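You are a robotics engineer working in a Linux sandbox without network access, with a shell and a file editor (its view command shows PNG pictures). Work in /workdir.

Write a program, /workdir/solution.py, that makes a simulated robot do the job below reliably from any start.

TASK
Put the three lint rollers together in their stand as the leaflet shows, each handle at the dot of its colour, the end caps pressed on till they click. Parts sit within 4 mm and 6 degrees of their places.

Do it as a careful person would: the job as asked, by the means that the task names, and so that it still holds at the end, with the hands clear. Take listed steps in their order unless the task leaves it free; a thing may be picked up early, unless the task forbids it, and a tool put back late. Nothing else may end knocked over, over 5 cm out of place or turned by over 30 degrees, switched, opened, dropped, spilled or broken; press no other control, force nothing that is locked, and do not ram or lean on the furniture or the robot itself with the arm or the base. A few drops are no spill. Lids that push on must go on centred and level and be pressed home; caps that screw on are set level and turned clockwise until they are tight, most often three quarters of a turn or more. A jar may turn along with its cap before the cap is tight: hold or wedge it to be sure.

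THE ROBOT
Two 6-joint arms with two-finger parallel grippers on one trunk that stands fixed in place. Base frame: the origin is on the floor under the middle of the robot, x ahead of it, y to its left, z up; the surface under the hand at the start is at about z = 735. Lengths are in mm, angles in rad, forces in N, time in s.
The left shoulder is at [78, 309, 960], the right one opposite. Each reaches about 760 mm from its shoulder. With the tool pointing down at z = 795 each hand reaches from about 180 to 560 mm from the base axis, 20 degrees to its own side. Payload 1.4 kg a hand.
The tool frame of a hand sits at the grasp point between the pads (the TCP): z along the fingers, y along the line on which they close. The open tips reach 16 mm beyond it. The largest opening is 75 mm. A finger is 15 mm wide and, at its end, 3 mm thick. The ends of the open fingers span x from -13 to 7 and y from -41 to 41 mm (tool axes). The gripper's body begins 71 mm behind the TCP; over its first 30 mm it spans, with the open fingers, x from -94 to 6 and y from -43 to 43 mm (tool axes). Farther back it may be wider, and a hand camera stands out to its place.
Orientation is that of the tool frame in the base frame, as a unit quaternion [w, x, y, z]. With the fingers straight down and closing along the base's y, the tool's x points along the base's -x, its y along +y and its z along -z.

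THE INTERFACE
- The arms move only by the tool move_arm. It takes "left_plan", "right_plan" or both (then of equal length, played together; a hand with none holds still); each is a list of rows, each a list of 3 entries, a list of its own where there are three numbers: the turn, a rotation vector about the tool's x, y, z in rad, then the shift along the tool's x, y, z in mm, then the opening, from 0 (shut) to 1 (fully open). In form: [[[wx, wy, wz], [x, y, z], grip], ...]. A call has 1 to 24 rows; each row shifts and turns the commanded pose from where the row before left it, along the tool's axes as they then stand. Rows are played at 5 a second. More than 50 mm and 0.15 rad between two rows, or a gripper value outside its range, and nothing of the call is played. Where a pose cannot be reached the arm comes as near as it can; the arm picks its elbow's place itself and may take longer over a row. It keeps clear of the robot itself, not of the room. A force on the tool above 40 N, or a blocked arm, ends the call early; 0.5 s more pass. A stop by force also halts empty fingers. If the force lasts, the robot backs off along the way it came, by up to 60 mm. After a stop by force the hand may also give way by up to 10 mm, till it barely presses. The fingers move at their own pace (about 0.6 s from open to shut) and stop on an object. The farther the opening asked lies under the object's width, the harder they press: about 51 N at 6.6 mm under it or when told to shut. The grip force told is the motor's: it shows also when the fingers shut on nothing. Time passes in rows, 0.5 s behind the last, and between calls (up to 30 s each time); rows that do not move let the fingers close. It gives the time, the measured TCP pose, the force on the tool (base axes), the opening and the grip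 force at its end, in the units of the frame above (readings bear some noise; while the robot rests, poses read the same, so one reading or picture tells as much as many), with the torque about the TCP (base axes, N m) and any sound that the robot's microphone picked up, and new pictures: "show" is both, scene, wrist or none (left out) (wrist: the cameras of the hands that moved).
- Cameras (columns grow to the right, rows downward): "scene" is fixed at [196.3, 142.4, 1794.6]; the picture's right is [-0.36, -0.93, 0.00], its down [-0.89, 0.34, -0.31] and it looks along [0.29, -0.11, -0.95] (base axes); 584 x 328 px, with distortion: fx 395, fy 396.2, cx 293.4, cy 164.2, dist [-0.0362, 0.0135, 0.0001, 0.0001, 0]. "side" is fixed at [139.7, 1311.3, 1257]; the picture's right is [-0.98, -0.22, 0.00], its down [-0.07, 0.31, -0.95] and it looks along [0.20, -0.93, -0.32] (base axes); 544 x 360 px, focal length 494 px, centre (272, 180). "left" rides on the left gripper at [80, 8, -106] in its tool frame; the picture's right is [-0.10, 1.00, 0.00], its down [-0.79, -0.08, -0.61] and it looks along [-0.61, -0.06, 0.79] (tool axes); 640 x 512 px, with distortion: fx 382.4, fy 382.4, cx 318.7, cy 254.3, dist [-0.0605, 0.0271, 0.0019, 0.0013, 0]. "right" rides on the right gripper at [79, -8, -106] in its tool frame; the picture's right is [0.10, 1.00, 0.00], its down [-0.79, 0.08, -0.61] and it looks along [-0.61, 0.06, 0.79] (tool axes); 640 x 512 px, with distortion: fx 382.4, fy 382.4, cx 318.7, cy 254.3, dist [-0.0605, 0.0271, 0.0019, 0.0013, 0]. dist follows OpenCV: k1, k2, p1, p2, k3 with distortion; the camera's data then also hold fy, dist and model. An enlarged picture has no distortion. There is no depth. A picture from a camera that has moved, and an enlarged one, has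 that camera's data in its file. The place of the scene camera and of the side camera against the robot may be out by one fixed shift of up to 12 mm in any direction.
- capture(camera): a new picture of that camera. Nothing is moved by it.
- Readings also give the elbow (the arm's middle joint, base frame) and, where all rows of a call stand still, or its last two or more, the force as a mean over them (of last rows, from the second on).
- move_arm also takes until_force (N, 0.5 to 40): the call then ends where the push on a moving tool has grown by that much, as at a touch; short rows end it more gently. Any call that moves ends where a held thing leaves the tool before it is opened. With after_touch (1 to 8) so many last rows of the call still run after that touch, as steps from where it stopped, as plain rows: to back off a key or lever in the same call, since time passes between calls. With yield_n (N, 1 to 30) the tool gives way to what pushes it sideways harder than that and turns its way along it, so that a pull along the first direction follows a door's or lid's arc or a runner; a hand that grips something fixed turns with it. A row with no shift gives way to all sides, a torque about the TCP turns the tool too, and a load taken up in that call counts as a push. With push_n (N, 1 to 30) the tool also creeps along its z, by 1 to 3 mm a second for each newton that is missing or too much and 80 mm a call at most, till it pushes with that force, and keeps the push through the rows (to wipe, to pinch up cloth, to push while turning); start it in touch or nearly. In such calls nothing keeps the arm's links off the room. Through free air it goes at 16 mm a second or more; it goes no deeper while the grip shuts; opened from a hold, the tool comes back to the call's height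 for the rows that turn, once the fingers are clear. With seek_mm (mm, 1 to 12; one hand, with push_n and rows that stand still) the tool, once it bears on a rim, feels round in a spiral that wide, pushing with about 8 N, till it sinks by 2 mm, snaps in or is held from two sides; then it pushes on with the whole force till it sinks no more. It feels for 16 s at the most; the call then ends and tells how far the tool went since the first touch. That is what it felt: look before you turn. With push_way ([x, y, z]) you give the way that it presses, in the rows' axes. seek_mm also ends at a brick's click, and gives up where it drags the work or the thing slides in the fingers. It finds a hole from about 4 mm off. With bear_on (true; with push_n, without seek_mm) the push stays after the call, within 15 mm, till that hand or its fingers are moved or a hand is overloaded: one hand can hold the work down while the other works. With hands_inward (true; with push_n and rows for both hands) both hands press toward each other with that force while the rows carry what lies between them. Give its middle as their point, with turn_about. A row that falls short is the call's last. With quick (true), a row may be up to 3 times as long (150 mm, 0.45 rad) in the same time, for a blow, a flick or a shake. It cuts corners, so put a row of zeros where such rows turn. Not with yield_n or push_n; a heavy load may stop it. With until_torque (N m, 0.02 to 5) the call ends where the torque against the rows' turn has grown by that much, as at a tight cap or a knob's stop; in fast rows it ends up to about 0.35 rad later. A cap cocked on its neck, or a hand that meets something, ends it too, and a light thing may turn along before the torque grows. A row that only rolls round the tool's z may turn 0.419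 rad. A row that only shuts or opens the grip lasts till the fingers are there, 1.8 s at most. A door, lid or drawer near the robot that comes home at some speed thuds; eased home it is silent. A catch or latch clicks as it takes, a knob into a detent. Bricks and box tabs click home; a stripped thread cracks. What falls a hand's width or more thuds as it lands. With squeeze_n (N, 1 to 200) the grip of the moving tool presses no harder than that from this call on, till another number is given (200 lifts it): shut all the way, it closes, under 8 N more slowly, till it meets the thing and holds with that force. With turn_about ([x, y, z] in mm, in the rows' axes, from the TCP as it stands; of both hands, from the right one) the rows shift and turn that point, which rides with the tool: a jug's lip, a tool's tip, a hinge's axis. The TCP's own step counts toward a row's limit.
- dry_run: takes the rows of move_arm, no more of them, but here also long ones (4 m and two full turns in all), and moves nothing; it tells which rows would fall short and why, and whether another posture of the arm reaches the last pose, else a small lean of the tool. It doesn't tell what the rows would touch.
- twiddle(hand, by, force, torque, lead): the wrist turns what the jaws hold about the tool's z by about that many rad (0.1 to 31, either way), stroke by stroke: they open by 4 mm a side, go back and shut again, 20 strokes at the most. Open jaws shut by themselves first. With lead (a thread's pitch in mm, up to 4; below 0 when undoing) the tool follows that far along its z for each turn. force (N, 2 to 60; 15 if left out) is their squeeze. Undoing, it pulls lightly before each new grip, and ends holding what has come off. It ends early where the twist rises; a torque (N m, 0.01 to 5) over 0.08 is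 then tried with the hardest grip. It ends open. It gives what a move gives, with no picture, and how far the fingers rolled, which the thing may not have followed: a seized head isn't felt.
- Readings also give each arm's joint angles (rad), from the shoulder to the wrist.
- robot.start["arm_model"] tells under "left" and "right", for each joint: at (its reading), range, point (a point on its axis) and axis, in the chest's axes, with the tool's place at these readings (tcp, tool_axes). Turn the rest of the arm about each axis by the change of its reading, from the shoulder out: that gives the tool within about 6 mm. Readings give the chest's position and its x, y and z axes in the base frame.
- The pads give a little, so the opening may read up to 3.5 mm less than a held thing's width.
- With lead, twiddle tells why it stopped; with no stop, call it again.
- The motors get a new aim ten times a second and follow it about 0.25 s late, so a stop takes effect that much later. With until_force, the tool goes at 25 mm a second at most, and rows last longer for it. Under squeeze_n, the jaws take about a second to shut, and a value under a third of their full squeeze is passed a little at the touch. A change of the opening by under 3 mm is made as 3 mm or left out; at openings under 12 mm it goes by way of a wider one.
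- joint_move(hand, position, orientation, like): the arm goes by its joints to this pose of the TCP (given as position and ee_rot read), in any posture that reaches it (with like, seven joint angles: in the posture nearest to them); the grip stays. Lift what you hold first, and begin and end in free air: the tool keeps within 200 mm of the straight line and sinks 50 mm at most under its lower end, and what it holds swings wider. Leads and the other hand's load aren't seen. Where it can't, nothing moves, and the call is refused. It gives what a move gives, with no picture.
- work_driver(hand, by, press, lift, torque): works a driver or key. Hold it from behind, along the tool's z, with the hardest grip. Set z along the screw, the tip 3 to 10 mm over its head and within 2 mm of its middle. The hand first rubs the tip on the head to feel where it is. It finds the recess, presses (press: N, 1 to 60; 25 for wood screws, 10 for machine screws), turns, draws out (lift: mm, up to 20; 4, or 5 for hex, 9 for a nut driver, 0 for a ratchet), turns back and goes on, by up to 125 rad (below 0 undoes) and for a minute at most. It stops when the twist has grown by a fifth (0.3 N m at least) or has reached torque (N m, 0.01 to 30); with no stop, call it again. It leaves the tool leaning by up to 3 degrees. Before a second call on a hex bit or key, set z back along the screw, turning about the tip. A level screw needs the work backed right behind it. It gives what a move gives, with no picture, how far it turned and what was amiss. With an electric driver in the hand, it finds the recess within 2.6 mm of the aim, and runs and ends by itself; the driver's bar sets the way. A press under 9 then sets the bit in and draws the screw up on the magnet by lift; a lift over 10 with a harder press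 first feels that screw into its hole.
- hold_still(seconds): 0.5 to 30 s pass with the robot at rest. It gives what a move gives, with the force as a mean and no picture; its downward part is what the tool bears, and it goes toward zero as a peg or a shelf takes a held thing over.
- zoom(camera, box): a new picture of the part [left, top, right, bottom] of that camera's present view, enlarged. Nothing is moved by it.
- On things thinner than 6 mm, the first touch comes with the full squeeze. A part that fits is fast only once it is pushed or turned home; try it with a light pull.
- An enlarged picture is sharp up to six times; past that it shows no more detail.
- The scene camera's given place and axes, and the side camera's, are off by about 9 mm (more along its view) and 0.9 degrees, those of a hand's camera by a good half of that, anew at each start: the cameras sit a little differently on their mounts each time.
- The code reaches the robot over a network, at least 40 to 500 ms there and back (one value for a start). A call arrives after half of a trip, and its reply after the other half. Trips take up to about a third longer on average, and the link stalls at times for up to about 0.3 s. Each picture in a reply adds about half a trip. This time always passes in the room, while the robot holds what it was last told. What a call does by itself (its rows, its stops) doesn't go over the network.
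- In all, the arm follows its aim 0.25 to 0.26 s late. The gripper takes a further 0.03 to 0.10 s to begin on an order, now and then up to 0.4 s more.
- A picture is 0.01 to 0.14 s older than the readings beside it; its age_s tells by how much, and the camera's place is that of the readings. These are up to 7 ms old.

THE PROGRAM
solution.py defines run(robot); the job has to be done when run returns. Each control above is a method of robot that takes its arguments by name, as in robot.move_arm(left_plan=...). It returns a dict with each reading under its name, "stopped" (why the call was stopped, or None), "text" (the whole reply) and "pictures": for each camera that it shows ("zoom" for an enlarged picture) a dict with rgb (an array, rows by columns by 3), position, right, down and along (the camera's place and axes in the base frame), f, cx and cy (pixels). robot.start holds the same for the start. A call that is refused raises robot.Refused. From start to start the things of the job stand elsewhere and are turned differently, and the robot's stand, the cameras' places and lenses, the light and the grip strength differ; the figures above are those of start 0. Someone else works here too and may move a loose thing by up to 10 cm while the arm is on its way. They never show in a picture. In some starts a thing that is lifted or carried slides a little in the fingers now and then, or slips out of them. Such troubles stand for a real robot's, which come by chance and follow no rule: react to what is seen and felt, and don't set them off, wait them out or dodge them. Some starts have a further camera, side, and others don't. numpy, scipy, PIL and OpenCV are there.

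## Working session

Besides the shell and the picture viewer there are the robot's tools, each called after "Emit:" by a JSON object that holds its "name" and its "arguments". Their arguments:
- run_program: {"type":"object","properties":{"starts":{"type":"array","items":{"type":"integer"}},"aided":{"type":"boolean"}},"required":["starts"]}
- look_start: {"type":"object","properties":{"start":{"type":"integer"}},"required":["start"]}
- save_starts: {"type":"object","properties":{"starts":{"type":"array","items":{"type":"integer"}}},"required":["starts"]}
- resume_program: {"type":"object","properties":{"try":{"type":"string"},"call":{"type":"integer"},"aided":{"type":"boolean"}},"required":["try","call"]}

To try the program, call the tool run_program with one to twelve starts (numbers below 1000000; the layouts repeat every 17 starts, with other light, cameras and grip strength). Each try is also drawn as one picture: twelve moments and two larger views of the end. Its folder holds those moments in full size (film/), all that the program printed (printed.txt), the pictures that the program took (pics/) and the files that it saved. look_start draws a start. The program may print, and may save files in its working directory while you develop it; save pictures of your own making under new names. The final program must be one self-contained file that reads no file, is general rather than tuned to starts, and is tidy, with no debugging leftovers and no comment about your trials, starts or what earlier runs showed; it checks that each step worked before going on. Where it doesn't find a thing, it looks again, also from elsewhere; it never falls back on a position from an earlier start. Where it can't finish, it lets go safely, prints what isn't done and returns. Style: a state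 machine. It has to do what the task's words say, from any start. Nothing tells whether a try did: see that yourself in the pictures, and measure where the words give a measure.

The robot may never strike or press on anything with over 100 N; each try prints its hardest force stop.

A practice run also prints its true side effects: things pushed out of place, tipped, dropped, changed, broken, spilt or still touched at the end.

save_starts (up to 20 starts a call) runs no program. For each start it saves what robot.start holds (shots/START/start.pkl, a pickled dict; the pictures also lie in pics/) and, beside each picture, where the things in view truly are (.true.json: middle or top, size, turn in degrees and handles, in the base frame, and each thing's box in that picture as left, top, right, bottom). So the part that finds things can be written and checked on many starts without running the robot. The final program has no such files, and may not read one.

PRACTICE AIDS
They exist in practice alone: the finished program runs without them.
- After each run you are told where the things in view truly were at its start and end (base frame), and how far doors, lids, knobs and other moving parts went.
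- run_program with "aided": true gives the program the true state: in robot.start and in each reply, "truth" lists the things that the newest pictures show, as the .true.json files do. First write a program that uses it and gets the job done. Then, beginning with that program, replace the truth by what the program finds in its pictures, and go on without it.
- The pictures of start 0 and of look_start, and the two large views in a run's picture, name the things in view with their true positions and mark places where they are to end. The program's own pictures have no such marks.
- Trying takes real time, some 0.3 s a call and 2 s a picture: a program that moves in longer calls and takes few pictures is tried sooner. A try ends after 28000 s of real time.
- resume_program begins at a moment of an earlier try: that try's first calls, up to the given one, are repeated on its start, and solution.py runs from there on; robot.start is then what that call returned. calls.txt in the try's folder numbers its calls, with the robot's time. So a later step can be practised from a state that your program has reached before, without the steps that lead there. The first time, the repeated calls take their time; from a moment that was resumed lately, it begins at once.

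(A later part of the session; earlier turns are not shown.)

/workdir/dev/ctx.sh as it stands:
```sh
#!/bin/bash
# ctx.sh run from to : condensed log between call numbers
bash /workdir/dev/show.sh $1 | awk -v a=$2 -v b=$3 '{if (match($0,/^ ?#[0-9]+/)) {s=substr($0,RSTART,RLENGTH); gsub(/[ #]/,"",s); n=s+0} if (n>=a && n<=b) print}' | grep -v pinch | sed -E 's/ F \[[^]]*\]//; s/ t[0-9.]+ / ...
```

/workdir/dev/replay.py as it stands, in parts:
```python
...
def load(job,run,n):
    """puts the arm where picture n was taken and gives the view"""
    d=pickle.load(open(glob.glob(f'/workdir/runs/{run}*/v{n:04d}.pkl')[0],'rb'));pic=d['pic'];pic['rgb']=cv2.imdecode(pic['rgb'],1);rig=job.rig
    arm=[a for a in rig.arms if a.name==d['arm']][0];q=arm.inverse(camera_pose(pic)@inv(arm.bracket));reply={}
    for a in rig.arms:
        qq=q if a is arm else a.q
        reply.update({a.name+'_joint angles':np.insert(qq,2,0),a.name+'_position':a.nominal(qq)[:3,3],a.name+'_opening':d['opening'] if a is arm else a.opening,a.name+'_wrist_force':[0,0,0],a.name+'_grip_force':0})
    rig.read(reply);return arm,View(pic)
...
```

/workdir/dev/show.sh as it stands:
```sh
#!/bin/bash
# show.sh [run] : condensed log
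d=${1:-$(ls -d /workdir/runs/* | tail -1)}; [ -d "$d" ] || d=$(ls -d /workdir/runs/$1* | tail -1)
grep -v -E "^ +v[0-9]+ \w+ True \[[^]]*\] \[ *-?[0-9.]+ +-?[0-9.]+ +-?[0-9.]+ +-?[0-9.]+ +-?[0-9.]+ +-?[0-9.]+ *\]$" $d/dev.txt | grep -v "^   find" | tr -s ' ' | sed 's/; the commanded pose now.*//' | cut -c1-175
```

Emit:
{"name": "run_program", "arguments": {"starts": [33,46,53,54,55,56,57,58,59,60,61,62], "aided": true}}

```text
start 33: the program ran to its end; ended at 1049 s after 720 calls; force stops 0; side effects: none; picture: runs/047_start33/film.png
truly, at the start (base frame, mm): roller stand middle [351.0, 170.0, 758.0], turned 85.0 degrees; red roller handle middle [370.0, 405.0, 744.0], turned -86.0 degrees; roller spool middle [201.0, 351.0, 774.0], turned 69.0 degrees; sticky refill middle [259.0, 272.0, 772.0], turned 11.0 degrees; yellow roller handle middle [360.0, 469.0, 744.0], turned -93.0 degrees; roller spool middle [448.0, 83.0, 774.0], turned -94.0 degrees; sticky refill middle [404.0, -138.0, 772.0], turned 16.0 degrees; blue roller handle middle [349.0, 341.0, 744.0], turned -95.0 degrees; roller spool middle [401.0, -5.0, 774.0], turned 180.0 degrees; sticky refill middle [230.0, 152.0, 772.0], turned 84.0 degrees; roller end cap middle [293.0, -5.0, 741.0], turned 157.0 degrees; roller end cap middle [212.0, 41.0, 741.0], turned -164.0 degrees; roller end cap middle [286.0, -144.0, 741.0], turned -161.0 degrees; lint roller leaflet middle [591.0, 160.0, 868.0], turned -90.0 degrees; pot lid middle [275.0, -250.0, 740.0], turned -90.0 degrees; pot lid middle [350.0, -250.0, 740.0], turned -90.0 degrees
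truly, at the end (base frame, mm): roller stand middle [351.0, 170.0, 758.0], turned 85.0 degrees; red roller handle middle [335.0, 98.0, 828.0], turned -95.0 degrees; roller spool middle [349.0, 242.0, 864.0], turned 152.0 degrees; sticky refill middle [344.0, 172.0, 865.0], turned 5.0 degrees; yellow roller handle middle [343.0, 171.0, 828.0], turned -95.0 degrees; roller spool middle [336.0, 99.0, 864.0], turned -87.0 degrees; sticky refill middle [349.0, 242.0, 865.0], turned 57.0 degrees; blue roller handle middle [349.0, 242.0, 828.0], turned -95.0 degrees; roller spool middle [343.0, 171.0, 864.0], turned -169.0 degrees; sticky refill middle [336.0, 99.0, 865.0], turned 123.0 degrees; roller end cap middle [335.0, 98.0, 911.0], turned 137.0 degrees; roller end cap middle [343.0, 171.0, 911.0], turned -81.0 degrees; roller end cap middle [349.0, 242.0, 911.0], turned -91.0 degrees; toothbrush handle middle [260.0, -610.0, 770.0], turned -90.0 degrees; lip balm middle [255.0, -680.0, 766.0], turned -90.0 degrees; wash kit caddy middle [395.0, -555.0, 751.0], turned -90.0 degrees
truly, parts that move: light switch rocker turns from -7 (shut) to 7 (open) degrees: 7 at the start, 7 to 7 on the way, 7 at the end
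Trouble: a handle did not turn between the fingers
Trouble: a handle did not turn between the fingers
All three rollers are together in their stand.

start 46: the program ran to its end; ended at 849 s after 593 calls; force stops 0; side effects: none; picture: runs/047_start46/film.png
truly, at the start (base frame, mm): roller stand middle [411.0, 230.0, 758.0], turned -101.0 degrees; red roller handle middle [355.0, 457.0, 744.0], turned -87.0 degrees; roller spool middle [220.0, 330.0, 774.0], turned -168.0 degrees; sticky refill middle [452.0, -31.0, 772.0], turned -165.0 degrees; yellow roller handle middle [360.0, 519.0, 744.0], turned -93.0 degrees; roller spool middle [218.0, 487.0, 774.0], turned -178.0 degrees; sticky refill middle [346.0, -94.0, 772.0], turned -21.0 degrees; blue roller handle middle [347.0, 391.0, 744.0], turned -92.0 degrees; roller spool middle [289.0, 278.0, 774.0], turned -43.0 degrees; sticky refill middle [346.0, -8.0, 772.0], turned -180.0 degrees; roller end cap middle [297.0, 78.0, 741.0], turned -154.0 degrees; roller end cap middle [204.0, -103.0, 741.0], turned -101.0 degrees; roller end cap middle [268.0, -36.0, 741.0], turned 170.0 degrees; conditioner bottle middle [430.0, -190.0, 774.0], turned -96.0 degrees; pot lid middle [350.0, -200.0, 740.0], turned -90.0 degrees; pot lid middle [275.0, -200.0, 740.0], turned -90.0 degrees
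truly, at the end (base frame, mm): roller stand middle [411.0, 230.0, 758.0], turned -101.0 degrees; red roller handle middle [433.0, 299.0, 828.0], turned -101.0 degrees; roller spool middle [420.0, 229.0, 864.0], turned 170.0 degrees; sticky refill middle [419.0, 230.0, 865.0], turned -132.0 degrees; yellow roller handle middle [419.0, 229.0, 828.0], turned -102.0 degrees; roller spool middle [405.0, 159.0, 864.0], turned 151.0 degrees; sticky refill middle [404.0, 159.0, 865.0], turned -32.0 degrees; blue roller handle middle [405.0, 159.0, 828.0], turned -102.0 degrees; roller spool middle [434.0, 299.0, 864.0], turned 32.0 degrees; sticky refill middle [433.0, 298.0, 865.0], turned -148.0 degrees; roller end cap middle [433.0, 299.0, 911.0], turned -61.0 degrees; roller end cap middle [405.0, 159.0, 911.0], turned -127.0 degrees; roller end cap middle [419.0, 229.0, 911.0], turned -112.0 degrees; toothbrush handle middle [260.0, -560.0, 770.0], turned -90.0 degrees; lip balm middle [255.0, -630.0, 766.0], turned -90.0 degrees; night cream pot middle [255.0, -413.0, 750.0], turned -90.0 degrees
Trouble: a handle is not where it was
All three rollers are together in their stand.

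start 53: the program ran to its end; ended at 1211 s after 759 calls; force stops 0; side effects: none; picture: runs/047_start53/film.png
truly, at the start (base frame, mm): roller stand middle [557.0, 119.0, 758.0], turned -89.0 degrees; red roller handle middle [497.0, 352.0, 744.0], turned -92.0 degrees; roller spool middle [595.0, -44.0, 774.0], turned 9.0 degrees; sticky refill middle [537.0, -119.0, 772.0], turned 89.0 degrees; yellow roller handle middle [507.0, 415.0, 744.0], turned -95.0 degrees; roller spool middle [427.0, 141.0, 774.0], turned 32.0 degrees; sticky refill middle [368.0, -54.0, 772.0], turned -88.0 degrees; blue roller handle middle [528.0, 278.0, 744.0], turned -94.0 degrees; roller spool middle [387.0, 59.0, 774.0], turned -170.0 degrees; sticky refill middle [479.0, -183.0, 772.0], turned -22.0 degrees; roller end cap middle [477.0, -17.0, 741.0], turned -172.0 degrees; roller end cap middle [456.0, -93.0, 741.0], turned -105.0 degrees; roller end cap middle [379.0, -228.0, 741.0], turned -66.0 degrees; pot lid middle [425.0, -300.0, 740.0], turned -90.0 degrees; bottle cap middle [425.0, -370.0, 747.0], turned -90.0 degrees; pot lid middle [500.0, -300.0, 740.0], turned -90.0 degrees
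truly, at the end (base frame, mm): roller stand middle [557.0, 119.0, 758.0], turned -89.0 degrees; red roller handle middle [564.0, 191.0, 828.0], turned -89.0 degrees; roller spool middle [566.0, 119.0, 864.0], turned 33.0 degrees; sticky refill middle [565.0, 191.0, 865.0], turned 134.0 degrees; yellow roller handle middle [565.0, 119.0, 828.0], turned -89.0 degrees; roller spool middle [564.0, 191.0, 864.0], turned 52.0 degrees; sticky refill middle [566.0, 120.0, 865.0], turned -27.0 degrees; blue roller handle middle [567.0, 47.0, 828.0], turned -89.0 degrees; roller spool middle [567.0, 47.0, 864.0], turned -88.0 degrees; sticky refill middle [567.0, 47.0, 865.0], turned 38.0 degrees; roller end cap middle [564.0, 191.0, 911.0], turned 144.0 degrees; roller end cap middle [565.0, 119.0, 911.0], turned -74.0 degrees; roller end cap middle [567.0, 47.0, 911.0], turned -4.0 degrees; night cream pot middle [405.0, -513.0, 750.0], turned -90.0 degrees; toothbrush handle middle [410.0, -660.0, 770.0], turned -90.0 degrees; lip balm middle [405.0, -730.0, 766.0], turned -90.0 degrees
Trouble: a handle is not where it was
Trouble: the spool does not go on
All three rollers are together in their stand.

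start 54: the program ran to its end; ended at 1372 s after 1071 calls; force stops 0; side effects: none; picture: runs/047_start54/film.png
truly, at the start (base frame, mm): roller stand middle [485.0, 210.0, 758.0], turned -90.0 degrees; red roller handle middle [476.0, 458.0, 744.0], turned -91.0 degrees; roller spool middle [399.0, 320.0, 774.0], turned 65.0 degrees; sticky refill middle [395.0, 226.0, 772.0], turned 161.0 degrees; yellow roller handle middle [477.0, 524.0, 744.0], turned -91.0 degrees; roller spool middle [559.0, 260.0, 774.0], turned -91.0 degrees; sticky refill middle [438.0, -96.0, 772.0], turned 146.0 degrees; blue roller handle middle [477.0, 387.0, 744.0], turned -87.0 degrees; roller spool middle [311.0, 189.0, 774.0], turned 163.0 degrees; sticky refill middle [611.0, -146.0, 772.0], turned -160.0 degrees; roller end cap middle [399.0, 143.0, 741.0], turned 32.0 degrees; roller end cap middle [312.0, 72.0, 741.0], turned 119.0 degrees; roller end cap middle [359.0, -53.0, 741.0], turned -33.0 degrees; pot lid middle [375.0, -200.0, 740.0], turned -90.0 degrees; pot lid middle [450.0, -200.0, 740.0], turned -90.0 degrees; bottle cap middle [375.0, -270.0, 747.0], turned -90.0 degrees
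truly, at the end (base frame, mm): roller stand middle [485.0, 210.0, 758.0], turned -90.0 degrees; red roller handle middle [492.0, 282.0, 828.0], turned -90.0 degrees; roller spool middle [494.0, 210.0, 864.0], turned 48.0 degrees; sticky refill middle [493.0, 281.0, 865.0], turned 164.0 degrees; yellow roller handle middle [493.0, 211.0, 828.0], turned -90.0 degrees; roller spool middle [493.0, 282.0, 864.0], turned -47.0 degrees; sticky refill middle [493.0, 210.0, 865.0], turned 133.0 degrees; blue roller handle middle [493.0, 138.0, 828.0], turned -90.0 degrees; roller spool middle [493.0, 139.0, 864.0], turned -138.0 degrees; sticky refill middle [493.0, 139.0, 865.0], turned -117.0 degrees; roller end cap middle [492.0, 282.0, 911.0], turned 47.0 degrees; roller end cap middle [368.0, 19.0, 741.0], turned 3.0 degrees; roller end cap middle [493.0, 211.0, 911.0], turned 41.0 degrees; toothbrush handle middle [360.0, -560.0, 770.0], turned -90.0 degrees; lip balm middle [355.0, -630.0, 766.0], turned -90.0 degrees; night cream pot middle [355.0, -413.0, 750.0], turned -90.0 degrees
Trouble: a handle is not where it was
Trouble: the left arm was stopped on its way: stopped in row 6 (left hand): the held thing left the tool; the commanded pose is now the measured one
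Trouble: the left arm was stopped on its way: stopped in row 5 (left hand): the held thing left the tool; the commanded pose is now the measured one
Trouble: the cap does not go on
Trouble: the cap does not go on
Trouble: the cap does not go on
Trouble: the cap does not go on
Not done: cap of roller 3

start 55: the program ran to its end; ended at 973 s after 550 calls; force stops 0; side effects: none; picture: runs/047_start55/film.png
truly, at the start (base frame, mm): roller stand middle [460.0, 251.0, 758.0], turned 43.0 degrees; red roller handle middle [496.0, 460.0, 744.0], turned -93.0 degrees; roller spool middle [302.0, 287.0, 774.0], turned -22.0 degrees; sticky refill middle [479.0, -69.0, 772.0], turned 29.0 degrees; yellow roller handle middle [487.0, 518.0, 744.0], turned -93.0 degrees; roller spool middle [321.0, 405.0, 774.0], turned 117.0 degrees; sticky refill middle [536.0, 0.0, 772.0], turned -102.0 degrees; blue roller handle middle [468.0, 395.0, 744.0], turned -91.0 degrees; roller spool middle [297.0, -14.0, 774.0], turned -30.0 degrees; sticky refill middle [452.0, 18.0, 772.0], turned 136.0 degrees; roller end cap middle [456.0, 108.0, 741.0], turned 179.0 degrees; roller end cap middle [332.0, 58.0, 741.0], turned -19.0 degrees; roller end cap middle [389.0, -75.0, 741.0], turned 51.0 degrees; pot lid middle [375.0, -200.0, 740.0], turned -90.0 degrees; bottle cap middle [375.0, -270.0, 747.0], turned -90.0 degrees; pot lid middle [450.0, -200.0, 740.0], turned -90.0 degrees
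truly, at the end (base frame, mm): roller stand middle [460.0, 251.0, 758.0], turned 43.0 degrees; red roller handle middle [402.0, 207.0, 828.0], turned -137.0 degrees; roller spool middle [402.0, 208.0, 864.0], turned 40.0 degrees; sticky refill middle [505.0, 306.0, 865.0], turned 75.0 degrees; yellow roller handle middle [454.0, 256.0, 828.0], turned -137.0 degrees; roller spool middle [454.0, 256.0, 864.0], turned 160.0 degrees; sticky refill middle [454.0, 256.0, 865.0], turned -60.0 degrees; blue roller handle middle [506.0, 306.0, 828.0], turned -137.0 degrees; roller spool middle [506.0, 306.0, 864.0], turned 53.0 degrees; sticky refill middle [402.0, 208.0, 865.0], turned 147.0 degrees; roller end cap middle [402.0, 207.0, 911.0], turned -169.0 degrees; roller end cap middle [454.0, 256.0, 911.0], turned 53.0 degrees; roller end cap middle [506.0, 306.0, 911.0], turned 124.0 degrees; toothbrush handle middle [360.0, -560.0, 770.0], turned -90.0 degrees; lip balm middle [355.0, -630.0, 766.0], turned -90.0 degrees; night cream pot middle [355.0, -413.0, 750.0], turned -90.0 degrees
All three rollers are together in their stand.

start 56: the program ran to its end; ended at 915 s after 580 calls; force stops 0; side effects: none; picture: runs/047_start56/film.png
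truly, at the start (base frame, mm): roller stand middle [399.0, 223.0, 758.0], turned -90.0 degrees; red roller handle middle [341.0, 451.0, 744.0], turned -90.0 degrees; roller spool middle [193.0, 484.0, 774.0], turned -105.0 degrees; sticky refill middle [290.0, 278.0, 772.0], turned -137.0 degrees; yellow roller handle middle [322.0, 521.0, 744.0], turned -95.0 degrees; roller spool middle [422.0, -1.0, 774.0], turned -83.0 degrees; sticky refill middle [332.0, 38.0, 772.0], turned 0.0 degrees; blue roller handle middle [319.0, 376.0, 744.0], turned -93.0 degrees; roller spool middle [238.0, 208.0, 774.0], turned -45.0 degrees; sticky refill middle [446.0, -72.0, 772.0], turned -31.0 degrees; roller end cap middle [307.0, 109.0, 741.0], turned -158.0 degrees; roller end cap middle [233.0, 38.0, 741.0], turned -67.0 degrees; roller end cap middle [238.0, -137.0, 741.0], turned -16.0 degrees; pot lid middle [275.0, -200.0, 740.0], turned -90.0 degrees; pot lid middle [350.0, -200.0, 740.0], turned -90.0 degrees; conditioner bottle middle [430.0, -190.0, 774.0], turned -96.0 degrees
truly, at the end (base frame, mm): roller stand middle [409.0, 148.0, 758.0], turned -91.0 degrees; red roller handle middle [418.0, 220.0, 828.0], turned -91.0 degrees; roller spool middle [416.0, 76.0, 864.0], turned 111.0 degrees; sticky refill middle [416.0, 148.0, 865.0], turned -124.0 degrees; yellow roller handle middle [417.0, 148.0, 828.0], turned -92.0 degrees; roller spool middle [419.0, 220.0, 864.0], turned -52.0 degrees; sticky refill middle [419.0, 220.0, 865.0], turned -31.0 degrees; blue roller handle middle [415.0, 76.0, 828.0], turned -91.0 degrees; roller spool middle [417.0, 148.0, 864.0], turned -83.0 degrees; sticky refill middle [415.0, 76.0, 865.0], turned -46.0 degrees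; roller end cap middle [418.0, 220.0, 911.0], turned -99.0 degrees; roller end cap middle [417.0, 148.0, 911.0], turned -9.0 degrees; roller end cap middle [415.0, 76.0, 911.0], turned 43.0 degrees; toothbrush handle middle [260.0, -560.0, 770.0], turned -90.0 degrees; lip balm middle [255.0, -630.0, 766.0], turned -90.0 degrees; night cream pot middle [255.0, -413.0, 750.0], turned -90.0 degrees
truly, parts that move: light switch rocker turns from -7 (shut) to 7 (open) degrees: 7 at the start, 7 to 7 on the way, 7 at the end
Trouble: no free way for the left arm
All three rollers are together in their stand.

start 57: the program ran to its end; ended at 790 s after 543 calls; force stops 0; side effects: none; picture: runs/047_start57/film.png
truly, at the start (base frame, mm): roller stand middle [465.0, 294.0, 758.0], turned -79.0 degrees; red roller handle middle [410.0, 512.0, 744.0], turned -88.0 degrees; roller spool middle [269.0, 319.0, 774.0], turned 161.0 degrees; sticky refill middle [363.0, 127.0, 772.0], turned -70.0 degrees; yellow roller handle middle [418.0, 571.0, 744.0], turned -88.0 degrees; roller spool middle [315.0, -86.0, 774.0], turned 91.0 degrees; sticky refill middle [268.0, 178.0, 772.0], turned 119.0 degrees; blue roller handle middle [385.0, 457.0, 744.0], turned -90.0 degrees; roller spool middle [243.0, 424.0, 774.0], turned 145.0 degrees; sticky refill middle [455.0, 83.0, 772.0], turned 46.0 degrees; roller end cap middle [355.0, 261.0, 741.0], turned -94.0 degrees; roller end cap middle [461.0, 4.0, 741.0], turned -79.0 degrees; roller end cap middle [289.0, 70.0, 741.0], turned 115.0 degrees; pot lid middle [325.0, -150.0, 740.0], turned -90.0 degrees; pot lid middle [400.0, -150.0, 740.0], turned -90.0 degrees; bottle cap middle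 [325.0, -220.0, 747.0], turned -90.0 degrees
truly, at the end (base frame, mm): roller stand middle [465.0, 294.0, 758.0], turned -79.0 degrees; red roller handle middle [458.0, 367.0, 828.0], turned -78.0 degrees; roller spool middle [458.0, 367.0, 864.0], turned 101.0 degrees; sticky refill middle [458.0, 367.0, 865.0], turned -30.0 degrees; yellow roller handle middle [473.0, 296.0, 828.0], turned -79.0 degrees; roller spool middle [487.0, 225.0, 864.0], turned 149.0 degrees; sticky refill middle [487.0, 224.0, 865.0], turned 158.0 degrees; blue roller handle middle [487.0, 225.0, 828.0], turned -79.0 degrees; roller spool middle [473.0, 296.0, 864.0], turned 65.0 degrees; sticky refill middle [472.0, 295.0, 865.0], turned 28.0 degrees; roller end cap middle [458.0, 367.0, 911.0], turned -82.0 degrees; roller end cap middle [487.0, 225.0, 911.0], turned -53.0 degrees; roller end cap middle [473.0, 296.0, 911.0], turned -173.0 degrees; lip balm middle [305.0, -580.0, 766.0], turned -90.0 degrees; toothbrush handle middle [310.0, -510.0, 770.0], turned -90.0 degrees; night cream pot middle [305.0, -363.0, 750.0], turned -90.0 degrees
All three rollers are together in their stand.

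start 58: the program ran to its end; ended at 850 s after 579 calls; force stops 0; side effects: none; picture: runs/047_start58/film.png
truly, at the start (base frame, mm): roller stand middle [557.0, 196.0, 758.0], turned -82.0 degrees; red roller handle middle [480.0, 407.0, 744.0], turned -91.0 degrees; roller spool middle [448.0, 131.0, 774.0], turned 101.0 degrees; sticky refill middle [358.0, 126.0, 772.0], turned 24.0 degrees; yellow roller handle middle [527.0, 472.0, 744.0], turned -97.0 degrees; roller spool middle [382.0, 340.0, 774.0], turned 98.0 degrees; sticky refill middle [733.0, -119.0, 772.0], turned 77.0 degrees; blue roller handle middle [510.0, 347.0, 744.0], turned -89.0 degrees; roller spool middle [357.0, -97.0, 774.0], turned -43.0 degrees; sticky refill middle [440.0, -38.0, 772.0], turned -60.0 degrees; roller end cap middle [468.0, 39.0, 741.0], turned 105.0 degrees; roller end cap middle [383.0, 42.0, 741.0], turned 73.0 degrees; roller end cap middle [351.0, -165.0, 741.0], turned 85.0 degrees; pot lid middle [425.0, -250.0, 740.0], turned -90.0 degrees; bottle cap middle [425.0, -320.0, 747.0], turned -90.0 degrees; pot lid middle [500.0, -250.0, 740.0], turned -90.0 degrees
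truly, at the end (base frame, mm): roller stand middle [557.0, 196.0, 758.0], turned -82.0 degrees; red roller handle middle [556.0, 268.0, 828.0], turned -82.0 degrees; roller spool middle [556.0, 268.0, 864.0], turned 123.0 degrees; sticky refill middle [556.0, 267.0, 865.0], turned 76.0 degrees; yellow roller handle middle [564.0, 197.0, 828.0], turned -82.0 degrees; roller spool middle [565.0, 196.0, 864.0], turned 121.0 degrees; sticky refill middle [575.0, 126.0, 865.0], turned 157.0 degrees; blue roller handle middle [574.0, 125.0, 828.0], turned -82.0 degrees; roller spool middle [575.0, 125.0, 864.0], turned 37.0 degrees; sticky refill middle [565.0, 196.0, 865.0], turned -2.0 degrees; roller end cap middle [556.0, 268.0, 911.0], turned 128.0 degrees; roller end cap middle [564.0, 197.0, 911.0], turned 126.0 degrees; roller end cap middle [574.0, 125.0, 911.0], turned 152.0 degrees; toothbrush handle middle [410.0, -610.0, 770.0], turned -90.0 degrees; night cream pot middle [405.0, -463.0, 750.0], turned -90.0 degrees; lip balm middle [405.0, -680.0, 766.0], turned -90.0 degrees
All three rollers are together in their stand.

start 59: the program ran to its end; ended at 1230 s after 823 calls; force stops 0; side effects: none; picture: runs/047_start59/film.png
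truly, at the start (base frame, mm): roller stand middle [480.0, 133.0, 758.0], turned -96.0 degrees; red roller handle middle [476.0, 358.0, 744.0], turned -92.0 degrees; roller spool middle [309.0, 314.0, 774.0], turned -113.0 degrees; sticky refill middle [378.0, 125.0, 772.0], turned 101.0 degrees; yellow roller handle middle [482.0, 424.0, 744.0], turned -90.0 degrees; roller spool middle [312.0, 58.0, 774.0], turned 55.0 degrees; sticky refill middle [493.0, -165.0, 772.0], turned -2.0 degrees; blue roller handle middle [457.0, 295.0, 744.0], turned -92.0 degrees; roller spool middle [319.0, -148.0, 774.0], turned -83.0 degrees; sticky refill middle [517.0, -81.0, 772.0], turned 2.0 degrees; roller end cap middle [383.0, -85.0, 741.0], turned 58.0 degrees; roller end cap middle [421.0, -199.0, 741.0], turned 80.0 degrees; roller end cap middle [297.0, -243.0, 741.0], turned -12.0 degrees; pot lid middle [375.0, -300.0, 740.0], turned -90.0 degrees; pot lid middle [450.0, -300.0, 740.0], turned -90.0 degrees; bottle cap middle [375.0, -370.0, 747.0], turned -90.0 degrees
truly, at the end (base frame, mm): roller stand middle [480.0, 133.0, 758.0], turned -96.0 degrees; red roller handle middle [495.0, 203.0, 828.0], turned -96.0 degrees; roller spool middle [487.0, 132.0, 864.0], turned 178.0 degrees; sticky refill middle [495.0, 203.0, 865.0], turned 157.0 degrees; yellow roller handle middle [488.0, 132.0, 828.0], turned -96.0 degrees; roller spool middle [495.0, 202.0, 864.0], turned 158.0 degrees; sticky refill middle [481.0, 61.0, 865.0], turned 37.0 degrees; blue roller handle middle [480.0, 60.0, 828.0], turned -96.0 degrees; roller spool middle [480.0, 60.0, 864.0], turned 33.0 degrees; sticky refill middle [487.0, 132.0, 865.0], turned 57.0 degrees; roller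 end cap middle [495.0, 203.0, 911.0], turned 127.0 degrees; roller end cap middle [488.0, 132.0, 911.0], turned -140.0 degrees; roller end cap middle [480.0, 60.0, 911.0], turned 72.0 degrees; toothbrush handle middle [360.0, -660.0, 770.0], turned -90.0 degrees; night cream pot middle [355.0, -513.0, 750.0], turned -90.0 degrees; lip balm middle [355.0, -730.0, 766.0], turned -90.0 degrees
Trouble: the cap does not go on
Trouble: the left arm was stopped on its way: stopped in row 11 (left hand): the held thing left the tool; the commanded pose is now the measured one
Trouble: no free way for the left arm
Trouble: no free way for the left arm
All three rollers are together in their stand.

start 60: the program ran to its end; ended at 741 s after 535 calls; force stops 0; side effects: none; picture: runs/047_start60/film.png
truly, at the start (base frame, mm): roller stand middle [443.0, 200.0, 758.0], turned -114.0 degrees; red roller handle middle [364.0, 452.0, 744.0], turned -92.0 degrees; roller spool middle [276.0, 213.0, 774.0], turned 118.0 degrees; sticky refill middle [479.0, 20.0, 772.0], turned -123.0 degrees; yellow roller handle middle [386.0, 512.0, 744.0], turned -92.0 degrees; roller spool middle [243.0, 12.0, 774.0], turned -140.0 degrees; sticky refill middle [409.0, 13.0, 772.0], turned 55.0 degrees; blue roller handle middle [328.0, 395.0, 744.0], turned -88.0 degrees; roller spool middle [318.0, 104.0, 774.0], turned 79.0 degrees; sticky refill middle [416.0, -137.0, 772.0], turned -139.0 degrees; roller end cap middle [248.0, 91.0, 741.0], turned 21.0 degrees; roller end cap middle [261.0, -56.0, 741.0], turned 144.0 degrees; roller end cap middle [379.0, -68.0, 741.0], turned -9.0 degrees; pot lid middle [325.0, -200.0, 740.0], turned -90.0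 degrees; pot lid middle [400.0, -200.0, 740.0], turned -90.0 degrees; conditioner bottle middle [480.0, -190.0, 774.0], turned -96.0 degrees
truly, at the end (base frame, mm): roller stand middle [443.0, 200.0, 758.0], turned -114.0 degrees; red roller handle middle [479.0, 263.0, 828.0], turned -114.0 degrees; roller spool middle [450.0, 197.0, 864.0], turned 165.0 degrees; sticky refill middle [478.0, 263.0, 865.0], turned -131.0 degrees; yellow roller handle middle [450.0, 197.0, 828.0], turned -114.0 degrees; roller spool middle [421.0, 130.0, 864.0], turned -79.0 degrees; sticky refill middle [450.0, 196.0, 865.0], turned 122.0 degrees; blue roller handle middle [421.0, 131.0, 828.0], turned -114.0 degrees; roller spool middle [479.0, 263.0, 864.0], turned 140.0 degrees; sticky refill middle [422.0, 129.0, 865.0], turned -102.0 degrees; roller end cap middle [479.0, 263.0, 911.0], turned 87.0 degrees; roller end cap middle [421.0, 131.0, 911.0], turned -165.0 degrees; roller end cap middle [450.0, 197.0, 911.0], turned 27.0 degrees; toothbrush handle middle [310.0, -560.0, 770.0], turned -90.0 degrees; lip balm middle [305.0, -630.0, 766.0], turned -90.0 degrees; night cream pot middle [305.0, -413.0, 750.0], turned -90.0 degrees
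All three rollers are together in their stand.

start 61: the program ran to its end; ended at 967 s after 592 calls; force stops 0; side effects: none; picture: runs/047_start61/film.png
truly, at the start (base frame, mm): roller stand middle [503.0, 205.0, 758.0], turned -73.0 degrees; red roller handle middle [457.0, 456.0, 744.0], turned -93.0 degrees; roller spool middle [309.0, 345.0, 774.0], turned -5.0 degrees; sticky refill middle [552.0, 36.0, 772.0], turned -154.0 degrees; yellow roller handle middle [482.0, 521.0, 744.0], turned -90.0 degrees; roller spool middle [301.0, 476.0, 774.0], turned 71.0 degrees; sticky refill middle [322.0, -128.0, 772.0], turned -2.0 degrees; blue roller handle middle [480.0, 379.0, 744.0], turned -91.0 degrees; roller spool middle [305.0, 214.0, 774.0], turned -77.0 degrees; sticky refill middle [444.0, -70.0, 772.0], turned -167.0 degrees; roller end cap middle [319.0, 143.0, 741.0], turned 64.0 degrees; roller end cap middle [384.0, 92.0, 741.0], turned -33.0 degrees; roller end cap middle [355.0, -47.0, 741.0], turned -155.0 degrees; pot lid middle [375.0, -200.0, 740.0], turned -90.0 degrees; pot lid middle [450.0, -200.0, 740.0], turned -90.0 degrees; bottle cap middle [375.0, -270.0, 747.0], turned -90.0 degrees
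truly, at the end (base frame, mm): roller stand middle [503.0, 205.0, 758.0], turned -73.0 degrees; red roller handle middle [489.0, 277.0, 828.0], turned -73.0 degrees; roller spool middle [511.0, 207.0, 864.0], turned 57.0 degrees; sticky refill middle [490.0, 276.0, 865.0], turned -154.0 degrees; yellow roller handle middle [511.0, 207.0, 828.0], turned -74.0 degrees; roller spool middle [531.0, 139.0, 864.0], turned -17.0 degrees; sticky refill middle [530.0, 138.0, 865.0], turned 31.0 degrees; blue roller handle middle [530.0, 139.0, 828.0], turned -73.0 degrees; roller spool middle [490.0, 277.0, 864.0], turned -8.0 degrees; sticky refill middle [510.0, 207.0, 865.0], turned -166.0 degrees; roller end cap middle [530.0, 139.0, 911.0], turned 138.0 degrees; roller end cap middle [489.0, 277.0, 911.0], turned 13.0 degrees; roller end cap middle [511.0, 207.0, 911.0], turned -123.0 degrees; toothbrush handle middle [360.0, -560.0, 770.0], turned -90.0 degrees; lip balm middle [355.0, -630.0, 766.0], turned -90.0 degrees; night cream pot middle [355.0, -413.0, 750.0], turned -90.0 degrees
Trouble: the handle has slipped out of the fingers
Trouble: a cap is not where it was
All three rollers are together in their stand.

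start 62: the program ran to its end; ended at 951 s after 584 calls; force stops 0; side effects: none; picture: runs/047_start62/film.png
truly, at the start (base frame, mm): roller stand middle [394.0, 169.0, 758.0], turned -86.0 degrees; red roller handle middle [333.0, 407.0, 744.0], turned -94.0 degrees; roller spool middle [218.0, 223.0, 774.0], turned -178.0 degrees; sticky refill middle [226.0, 146.0, 772.0], turned -144.0 degrees; yellow roller handle middle [360.0, 469.0, 744.0], turned -93.0 degrees; roller spool middle [260.0, -133.0, 774.0], turned 177.0 degrees; sticky refill middle [470.0, -145.0, 772.0], turned 63.0 degrees; blue roller handle middle [360.0, 347.0, 744.0], turned -89.0 degrees; roller spool middle [306.0, 193.0, 774.0], turned 14.0 degrees; sticky refill middle [338.0, -23.0, 772.0], turned 139.0 degrees; roller end cap middle [294.0, 121.0, 741.0], turned 30.0 degrees; roller end cap middle [303.0, 44.0, 741.0], turned -178.0 degrees; roller end cap middle [199.0, -252.0, 741.0], turned -8.0 degrees; pot lid middle [275.0, -250.0, 740.0], turned -90.0 degrees; pot lid middle [350.0, -250.0, 740.0], turned -90.0 degrees; conditioner bottle middle [430.0, -240.0, 774.0], turned -96.0 degrees
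truly, at the end (base frame, mm): roller stand middle [394.0, 169.0, 758.0], turned -86.0 degrees; red roller handle middle [397.0, 242.0, 828.0], turned -86.0 degrees; roller spool middle [401.0, 169.0, 864.0], turned -143.0 degrees; sticky refill middle [395.0, 242.0, 865.0], turned -111.0 degrees; yellow roller handle middle [402.0, 170.0, 828.0], turned -86.0 degrees; roller spool middle [406.0, 99.0, 864.0], turned -103.0 degrees; sticky refill middle [407.0, 99.0, 865.0], turned 111.0 degrees; blue roller handle middle [406.0, 98.0, 828.0], turned -86.0 degrees; roller spool middle [396.0, 242.0, 864.0], turned 83.0 degrees; sticky refill middle [401.0, 169.0, 865.0], turned 148.0 degrees; roller end cap middle [397.0, 242.0, 911.0], turned 94.0 degrees; roller end cap middle [402.0, 170.0, 911.0], turned -126.0 degrees; roller end cap middle [406.0, 98.0, 911.0], turned -114.0 degrees; toothbrush handle middle [260.0, -610.0, 770.0], turned -90.0 degrees; lip balm middle [255.0, -680.0, 766.0], turned -90.0 degrees; night cream pot middle [255.0, -463.0, 750.0], turned -90.0 degrees
All three rollers are together in their stand.
```

```bash
cd /workdir; grep -n "TROUBLE" runs/047_start54/dev.txt | cut -c1-100; grep -E "^#[0-9]+ .*(RECOVER)" runs/047_start54/dev.txt | cut -c1-60
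```

```text
106:!!!! TROUBLE a handle is not where it was
218:!!!! TROUBLE the left arm was stopped on its way: stopped in row 6 (left hand): the held thing l
604:!!!! TROUBLE the left arm was stopped on its way: stopped in row 5 (left hand): the held thing l
896:!!!! TROUBLE the cap does not go on
1127:!!!! TROUBLE the cap does not go on
1277:!!!! TROUBLE the cap does not go on
1411:!!!! TROUBLE the cap does not go on
#133 t164.7 RECOVER handle1 l [544. 459. 777.] p22 o 27.90 g
#297 t394.6 RECOVER handle1 l [468. 294. 975.] p22 o 0.00 g 
#586 t812.8 RECOVER cap1 l [412. 136. 914.] p17 o 8.00 g 0.0
#730 t1003.8 RECOVER cap1 r [492. 137. 929.] p45 o 34.80 g 3
#825 t1107.0 RECOVER cap1 r [492. 137. 929.] p43 o 34.60 g 3
#940 t1244.0 RECOVER cap1 l [491. 142. 932.] p27 o 34.40 g 3
#1033 t1334.3 RECOVER cap1 l [492. 142. 932.] p27 o 34.40 g 
```

View /workdir/runs/047_start54/film.png

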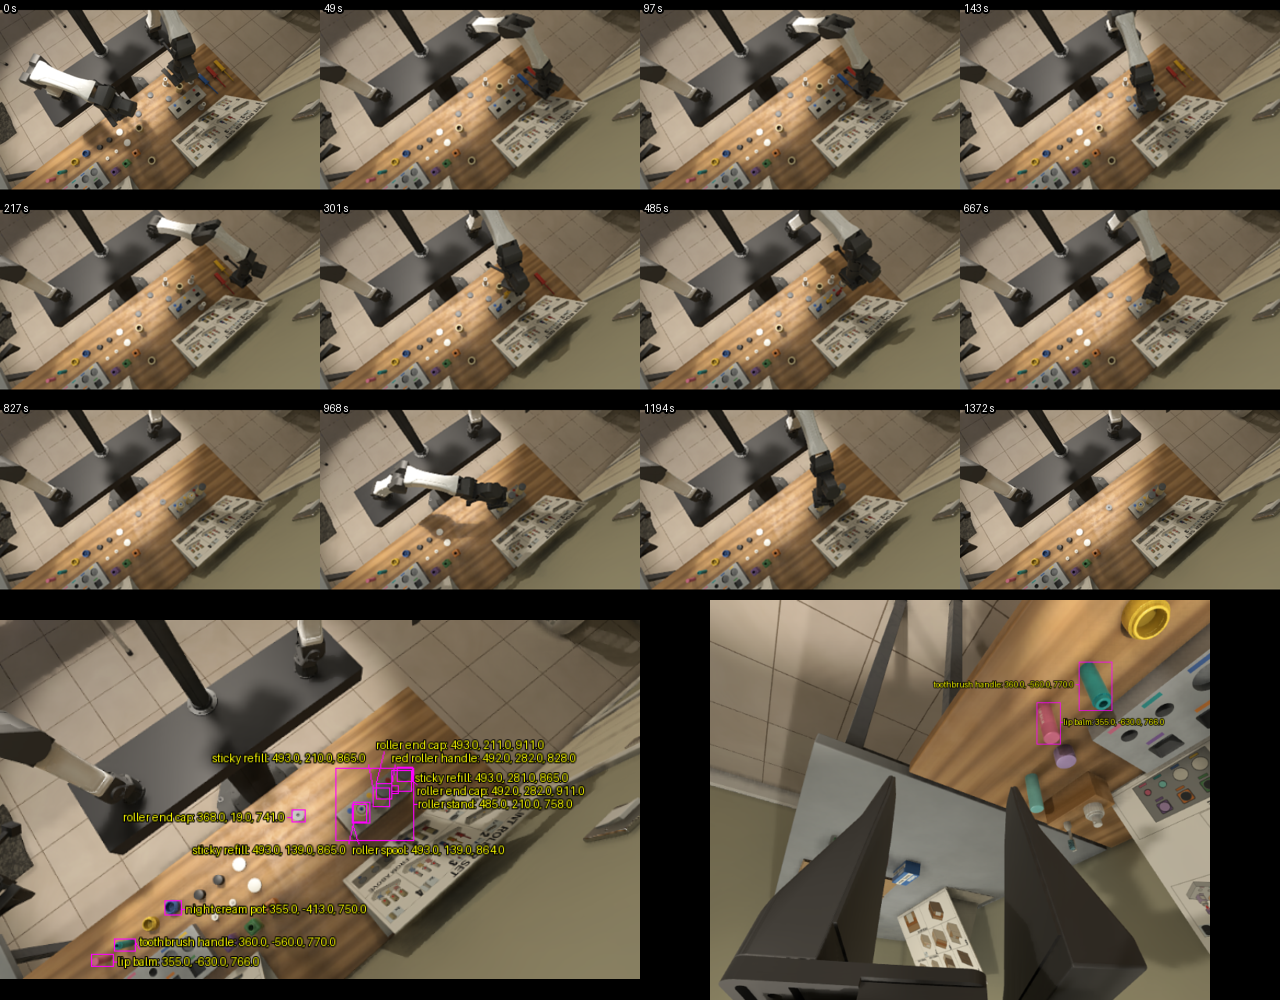

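```bash
cd /workdir; bash dev/ctx.sh 047_start54 570 690 170 | head -70; sed -n '/^#586 /,/^#60[0-9] /p' runs/047_start54/dev.txt | grep find; ls runs/047_start54 | grep -E "over|map" | tr '\n' ' '
```

```text
#572 CHOOSE cap2 l [412. 221. 992.] p20 o 51.70 g 0.00 
 plan cap1 [314. 74. 741.] 32.96 left pitch 15 yaw -72 cpu 1.89
#572 FETCH cap1 l [412. 221. 992.] p20 o 51.70 g 0.00 
 settle True 2 [-1.7 2.2 1.8] -> [-0.3 0.7 -0. ]
#582 LIFT cap1 l [312. 78. 754.] p14 o 34.50 g 37.60 | in hand [-1. 0. 11.] a14 tilt 0.2
#584 BRING cap1 l [313. 77. 789.] p15 o 34.50 g 38.00 | in hand [-1.1 0.1 10.9] a15 tilt 0.5
 #586 move_arm stopped in row 5 (left hand): the held thing left the tool; the commanded pose is now the measured one | heard: thud stopped in row 5 (left hand): the held
!!!! TROUBLE the left arm was stopped on its way: stopped in row 5 (left hand): the held thing left the tool; the commanded pose is now the measured one
#586 RECOVER cap1 l [412. 136. 914.] p17 o 8.00 g 0.00 | in hand [-1.1 0.1 10.9] a15 tilt 2.4
#587 SURVEY cap1 l [401. 146. 961.] p18 o 0.10 g 0.00 
#605 CHOOSE cap1 l [ 189. 563. 1004.] p14 o 0.10 g 0.10 
 plan cap0 [361. -51. 741.] 38.55 left pitch 22 yaw -79 cpu 1.75
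#605 FETCH cap0 l [ 189. 563. 1004.] p14 o 0.10 g 0.10 
 v611 cap0 True [81 0.93 u0.76 s28] [82 0.94 u0.85 s1] [-2. -2.5 -0. -0. 0.1 7.4]
 settle True 2 [-2.5 2.9 0.9] -> [-0.3 0.4 -0.3]
#616 LIFT cap0 l [358. -49. 753.] p22 o 35.00 g 36.30 | in hand [-0.4 0. 11.2] a22 tilt 0.2
#618 BRING cap0 l [359. -49. 786.] p22 o 35.00 g 36.00 | in hand [-0.2 0. 10.9] a23 tilt 0.9
 v621 cap2 True [54 0.82 u0.33 s1] [53 0.82 u0.29 s0] [-0.1 0. -0.3 0. 0.1 -1. ]
 v621 handle2 True [29 0.69 u0.57 s0] [28 0.67 u0.56 s0] [ 0. -0.1 0. 0. 0. 0. ]
#621 INSERT cap0 l [491. 214. 962.] p23 o 35.00 g 35.80 | in hand [-0.1 0.1 10.8] a23 tilt 0.2 off [0.7 1.4] h201.1
 v623 cap2 True [50 0.76 u0.47 s1] [50 0.76 u0.44 s0] [-0. 0. 0.1 -0.1 -0. -1. ]
 settle True 4 [-1.6 0.4 6.4] -> [ 1.1 -0.2 6.7]
#629 watch l [492. 213. 937.] p23 o 35.00 g 36.50 | in hand [-0.1 0.1 10.7] a23 tilt 0.1 off [ 1. -0.2] h175.7
#630 watch l [490. 213. 923.] p21 o 35.00 g 36.30 | in hand [-0.1 0.1 10.7] a23 tilt 1.9 off [-1. 0.3] h161.6
#630 PRESS cap0 l [490. 213. 923.] p21 o 35.00 g 36.30 | in hand [-0.1 0.1 10.7] a23 tilt 1.9 off [-1. 0.3] h161.6
 push 10 []
#631 watch l [491. 213. 923.] p21 o 35.00 g 36.20 | in hand [-0.1 0.1 10.7] a23 tilt 1.6 off [ 0.3 -0.1] h162.2
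 push 15 []
#632 watch l [493. 212. 923.] p22 o 35.00 g 35.30 | in hand [-0.1 0.1 10.7] a23 tilt 1.3 off [ 1.5 -0.3] h162.0
 push 19 []
#633 watch l [493. 212. 924.] p22 o 35.00 g 35.70 | in hand [-0.1 0.1 10.7] a23 tilt 1.1 off [ 2.2 -0.3] h162.4
 push 23 []
#634 watch l [494. 212. 924.] p22 o 35.00 g 36.50 | in hand [-0.1 0.1 10.7] a23 tilt 1.0 off [ 2.7 -0.5] h162.4
 #635 move_arm None | heard: snap
 push 26 ['snap']
#635 watch l [493. 212. 922.] p22 o 35.00 g 35.60 | in hand [-0.1 0.1 10.7] a23 tilt 1.3 off [ 1.9 -0.6] h160.9
#635 SEAT cap0 l [493. 212. 922.] p22 o 35.00 g 35.60 | in hand [-0.1 0.1 10.7] a23 tilt 1.3 off [ 1.9 -0.6] h160.9
#635 watch l [493. 212. 922.] p22 o 35.00 g 35.60 | in hand [-0.1 0.1 10.7] a23 tilt 1.3 off [ 1.9 -0.6] h160.9
#637 CHECK cap0 l [473. 214. 977.] p22 o 52.00 g 0.00 
 sits -0.52
#640 CHOOSE cap0 l [413. 220. 995.] p21 o 52.00 g 0.10 
 plan cap1 [394. 105. 742.] 33.40 right pitch 46 yaw 50 cpu 2.12
#642 FETCH cap1 r [ 178. -559. 1007.] p16 o 54.50 g 0.10 
 v648 cap1 True [70 0.81 u0.33 s13] [75 0.87 u0.29 s3] [ 1.7 5.3 -1.2 -0.2 0.1 2.4]
 settle True 5 [1. 0. 2.6] -> [ 1.2 0.8 -0.1]
 v655 cap1 True [54 0.63 u0.24 s11] [71 0.83 u0.56 s3] [ 0.3 4.8 -0.6 -0.1 0.2 6.9]
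 settle True 1 [ 0.8 -4. 0.5] -> [-0.8 -0.6 0.5]
 v657 cap1 True [66 0.77 u0.51 s9] [65 0.76 u0.44 s1] [ 1.9 -1.3 -0.1 -0.1 -0. 6.9]
 settle True 2 [-2.7 0.7 0.6] -> [-0.1 0.2 1. ]
 v660 cap1 True [67 0.78 u0.42 s6] [69 0.80 u0.60 s2] [ 1.6 0.1 0.4 -0. -0. -11.1]
#661 LIFT cap1 r [390. 104. 752.] p46 o 34.80 g 36.20 | in hand [ 0.1 -0. 11.7] a47 tilt 0.4
#663 BRING cap1 r [392. 104. 785.] p46 o 34.80 g 35.90 | in hand [ 0.1 0.1 11.6] a46 tilt 0.1
 v666 cap0 True [56 0.86 u0.39 s1] [56 0.86 u0.37 s0] [ 0. -0.4 -0.2 -0. -0.1 -0.2]
#666 INSERT cap1 r [489. 133. 956.] p45 o 34.80 g 35.90 | in hand [ 0.1 0.1 11.6] a46 tilt 1.0 off [-0.4 -1.7] h196.4
 v668 handle2 True [17 0.94 u0.66 s4] [29 0.94 u0.67 s2] [ 0.3 0.1 -0.1 -0. 0.1 -1.8]
 v670 cap0 True [30 0.71 u0.57 s2] [30 0.71 u0.52 s1] [0.2 0. 0.2 0. 0.1 0. ]
 v670 cap1 True [48 0.77 u0.59 s1] [49 0.79 u0.48 s1] [ 0. -0. 0. 0.1 -0.1 10.8]
 settle False 10 [-0.4 -0.1 10. ] -> [-0.6 0. 9.1]
 v684 stand0 True [43 0.98 u0.92 s18] [43 0.98 u0.89 s1] [ 1.4 2.4 0. 0.1 -0.1 -0.4]
 v684 cap0 True [40 0.80 u0.51 s0] [40 0.80 u0.42 s0] [ 0. 0. 0. -0. -0.1 0.2]
 v684 cap1 True [49 0.79 u0.43 s0] [51 0.84 u0.61 s1] [ 0.1 0. 0. 0.1 -0. 7.3]
 settle True 1 [-0.3 -2.2 8. ] -> [ 0.6 1.1 11. ]
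#687 watch r [490. 135. 939.] p46 o 34.80 g 35.80 | in hand [ 0.1 0.1 11.5] a46 tilt 0.4 off [0.6 1.1] h180.0
#688 watch r [490. 136. 928.] p46 o 34.80 g 35.40 | in hand [ 0.1 0.1 11.5] a46 tilt 0.7 off [0.6 2.2] h168.2
 v689 cap2 True [49 0.79 u0.49 s1] [49 0.79 u0.36 s2] [-0.1 -0.1 -0.1 -0.1 -0. 1.3]
#689 watch r [491. 136. 929.] p46 o 34.80 g 35.40 | in hand [ 0.1 0.1 11.5] a46 tilt 0.6 off [1.4 1.9] h169.9
 v693 cap2 True [49 0.79 u0.45 s1] [53 0.87 u0.71 s1] [-0.1 -0.3 0.1 -0.1 0. 0. ]
 settle True 1 [-0.9 -1.7 4.2] -> [0.3 0.4 3.8]
   find cap1 True [394. 105. 742.] [0.91 0.84 0.83 0.56 0.52]
job0133_recover.pkl job0297_recover.pkl job0586_recover.pkl job0730_recover.pkl job0825_recover.pkl job0940_recover.pkl job1033_recover.pkl map0023.jpg map0153.jpg map0325.jpg map0605.jpg map0750.jpg map0845.jpg map0959.jpg map1052.jpg over0023.pkl over0023.png over0153.pkl over0153.png over0325.pkl over0325.png over0605.pkl over0605.png over0750.pkl over0750.png over0845.pkl over0845.png over0959.pkl over0959.png over1052.pkl over1052.png 
```

```bash
cd /workdir; cat dev/mont.py; R=runs/047_start54; ls $R/v064* $R/v065* $R/v066* | grep jpg | tr '\n' ' '; python3 - <<'EOF'
import pickle,cv2,numpy as np
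R='/workdir/runs/047_start54/'
ims=[]
for n in ('0611','0648','0650','0660','0663','0670'):
    try: d=pickle.load(open(R+f'v{n}.pkl','rb'))
    except Exception as e: print(e);continue
    ims.append(cv2.imdecode(d['pic']['rgb'],1)[...,::-1][60:460,120:520])
o=cv2.imread(R+'over0605.png');print(o.shape)
while len(ims)<6: ims.append(ims[0]*0)
cv2.imwrite('/workdir/tmp/a.png',np.vstack([np.hstack(ims[:3]),np.hstack(ims[3:])]))
EOF
```

```text
import sys
from PIL import Image, ImageDraw
def mont(files,out,cols=2,scale=1.0,label=True):
    ims=[Image.open(f).convert('RGB') for f in files]
    ims=[i.resize((int(i.width*scale),int(i.height*scale)),Image.LANCZOS) for i in ims]
    w=max(i.width for i in ims);h=max(i.height for i in ims)
    rows=(len(ims)+cols-1)//cols
    M=Image.new('RGB',(w*cols,h*rows))
    d=ImageDraw.Draw(M)
    for k,i in enumerate(ims):
        M.paste(i,((k%cols)*w,(k//cols)*h))
        if label: d.text(((k%cols)*w+3,(k//cols)*h+3),'/'.join(files[k].split('/')[-3:]).replace('/pics',''),fill=(255,255,0),stroke_width=1,stroke_fill=(0,0,0))
    M.save(out)
if __name__=='__main__':
    mont(sys.argv[4:],sys.argv[1],int(sys.argv[2]),float(sys.argv[3]))
runs/047_start54/v0640.jpg runs/047_start54/v0646.jpg runs/047_start54/v0648.jpg runs/047_start54/v0655.jpg runs/047_start54/v0657.jpg runs/047_start54/v0660.jpg runs/047_start54/v0663.jpg runs/047_start54/v0666.jpg runs/047_start54/v0668.jpg [Errno 2] No such file or directory: '/workdir/runs/047_start54/v0650.pkl'
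(1528, 2252, 3)
```

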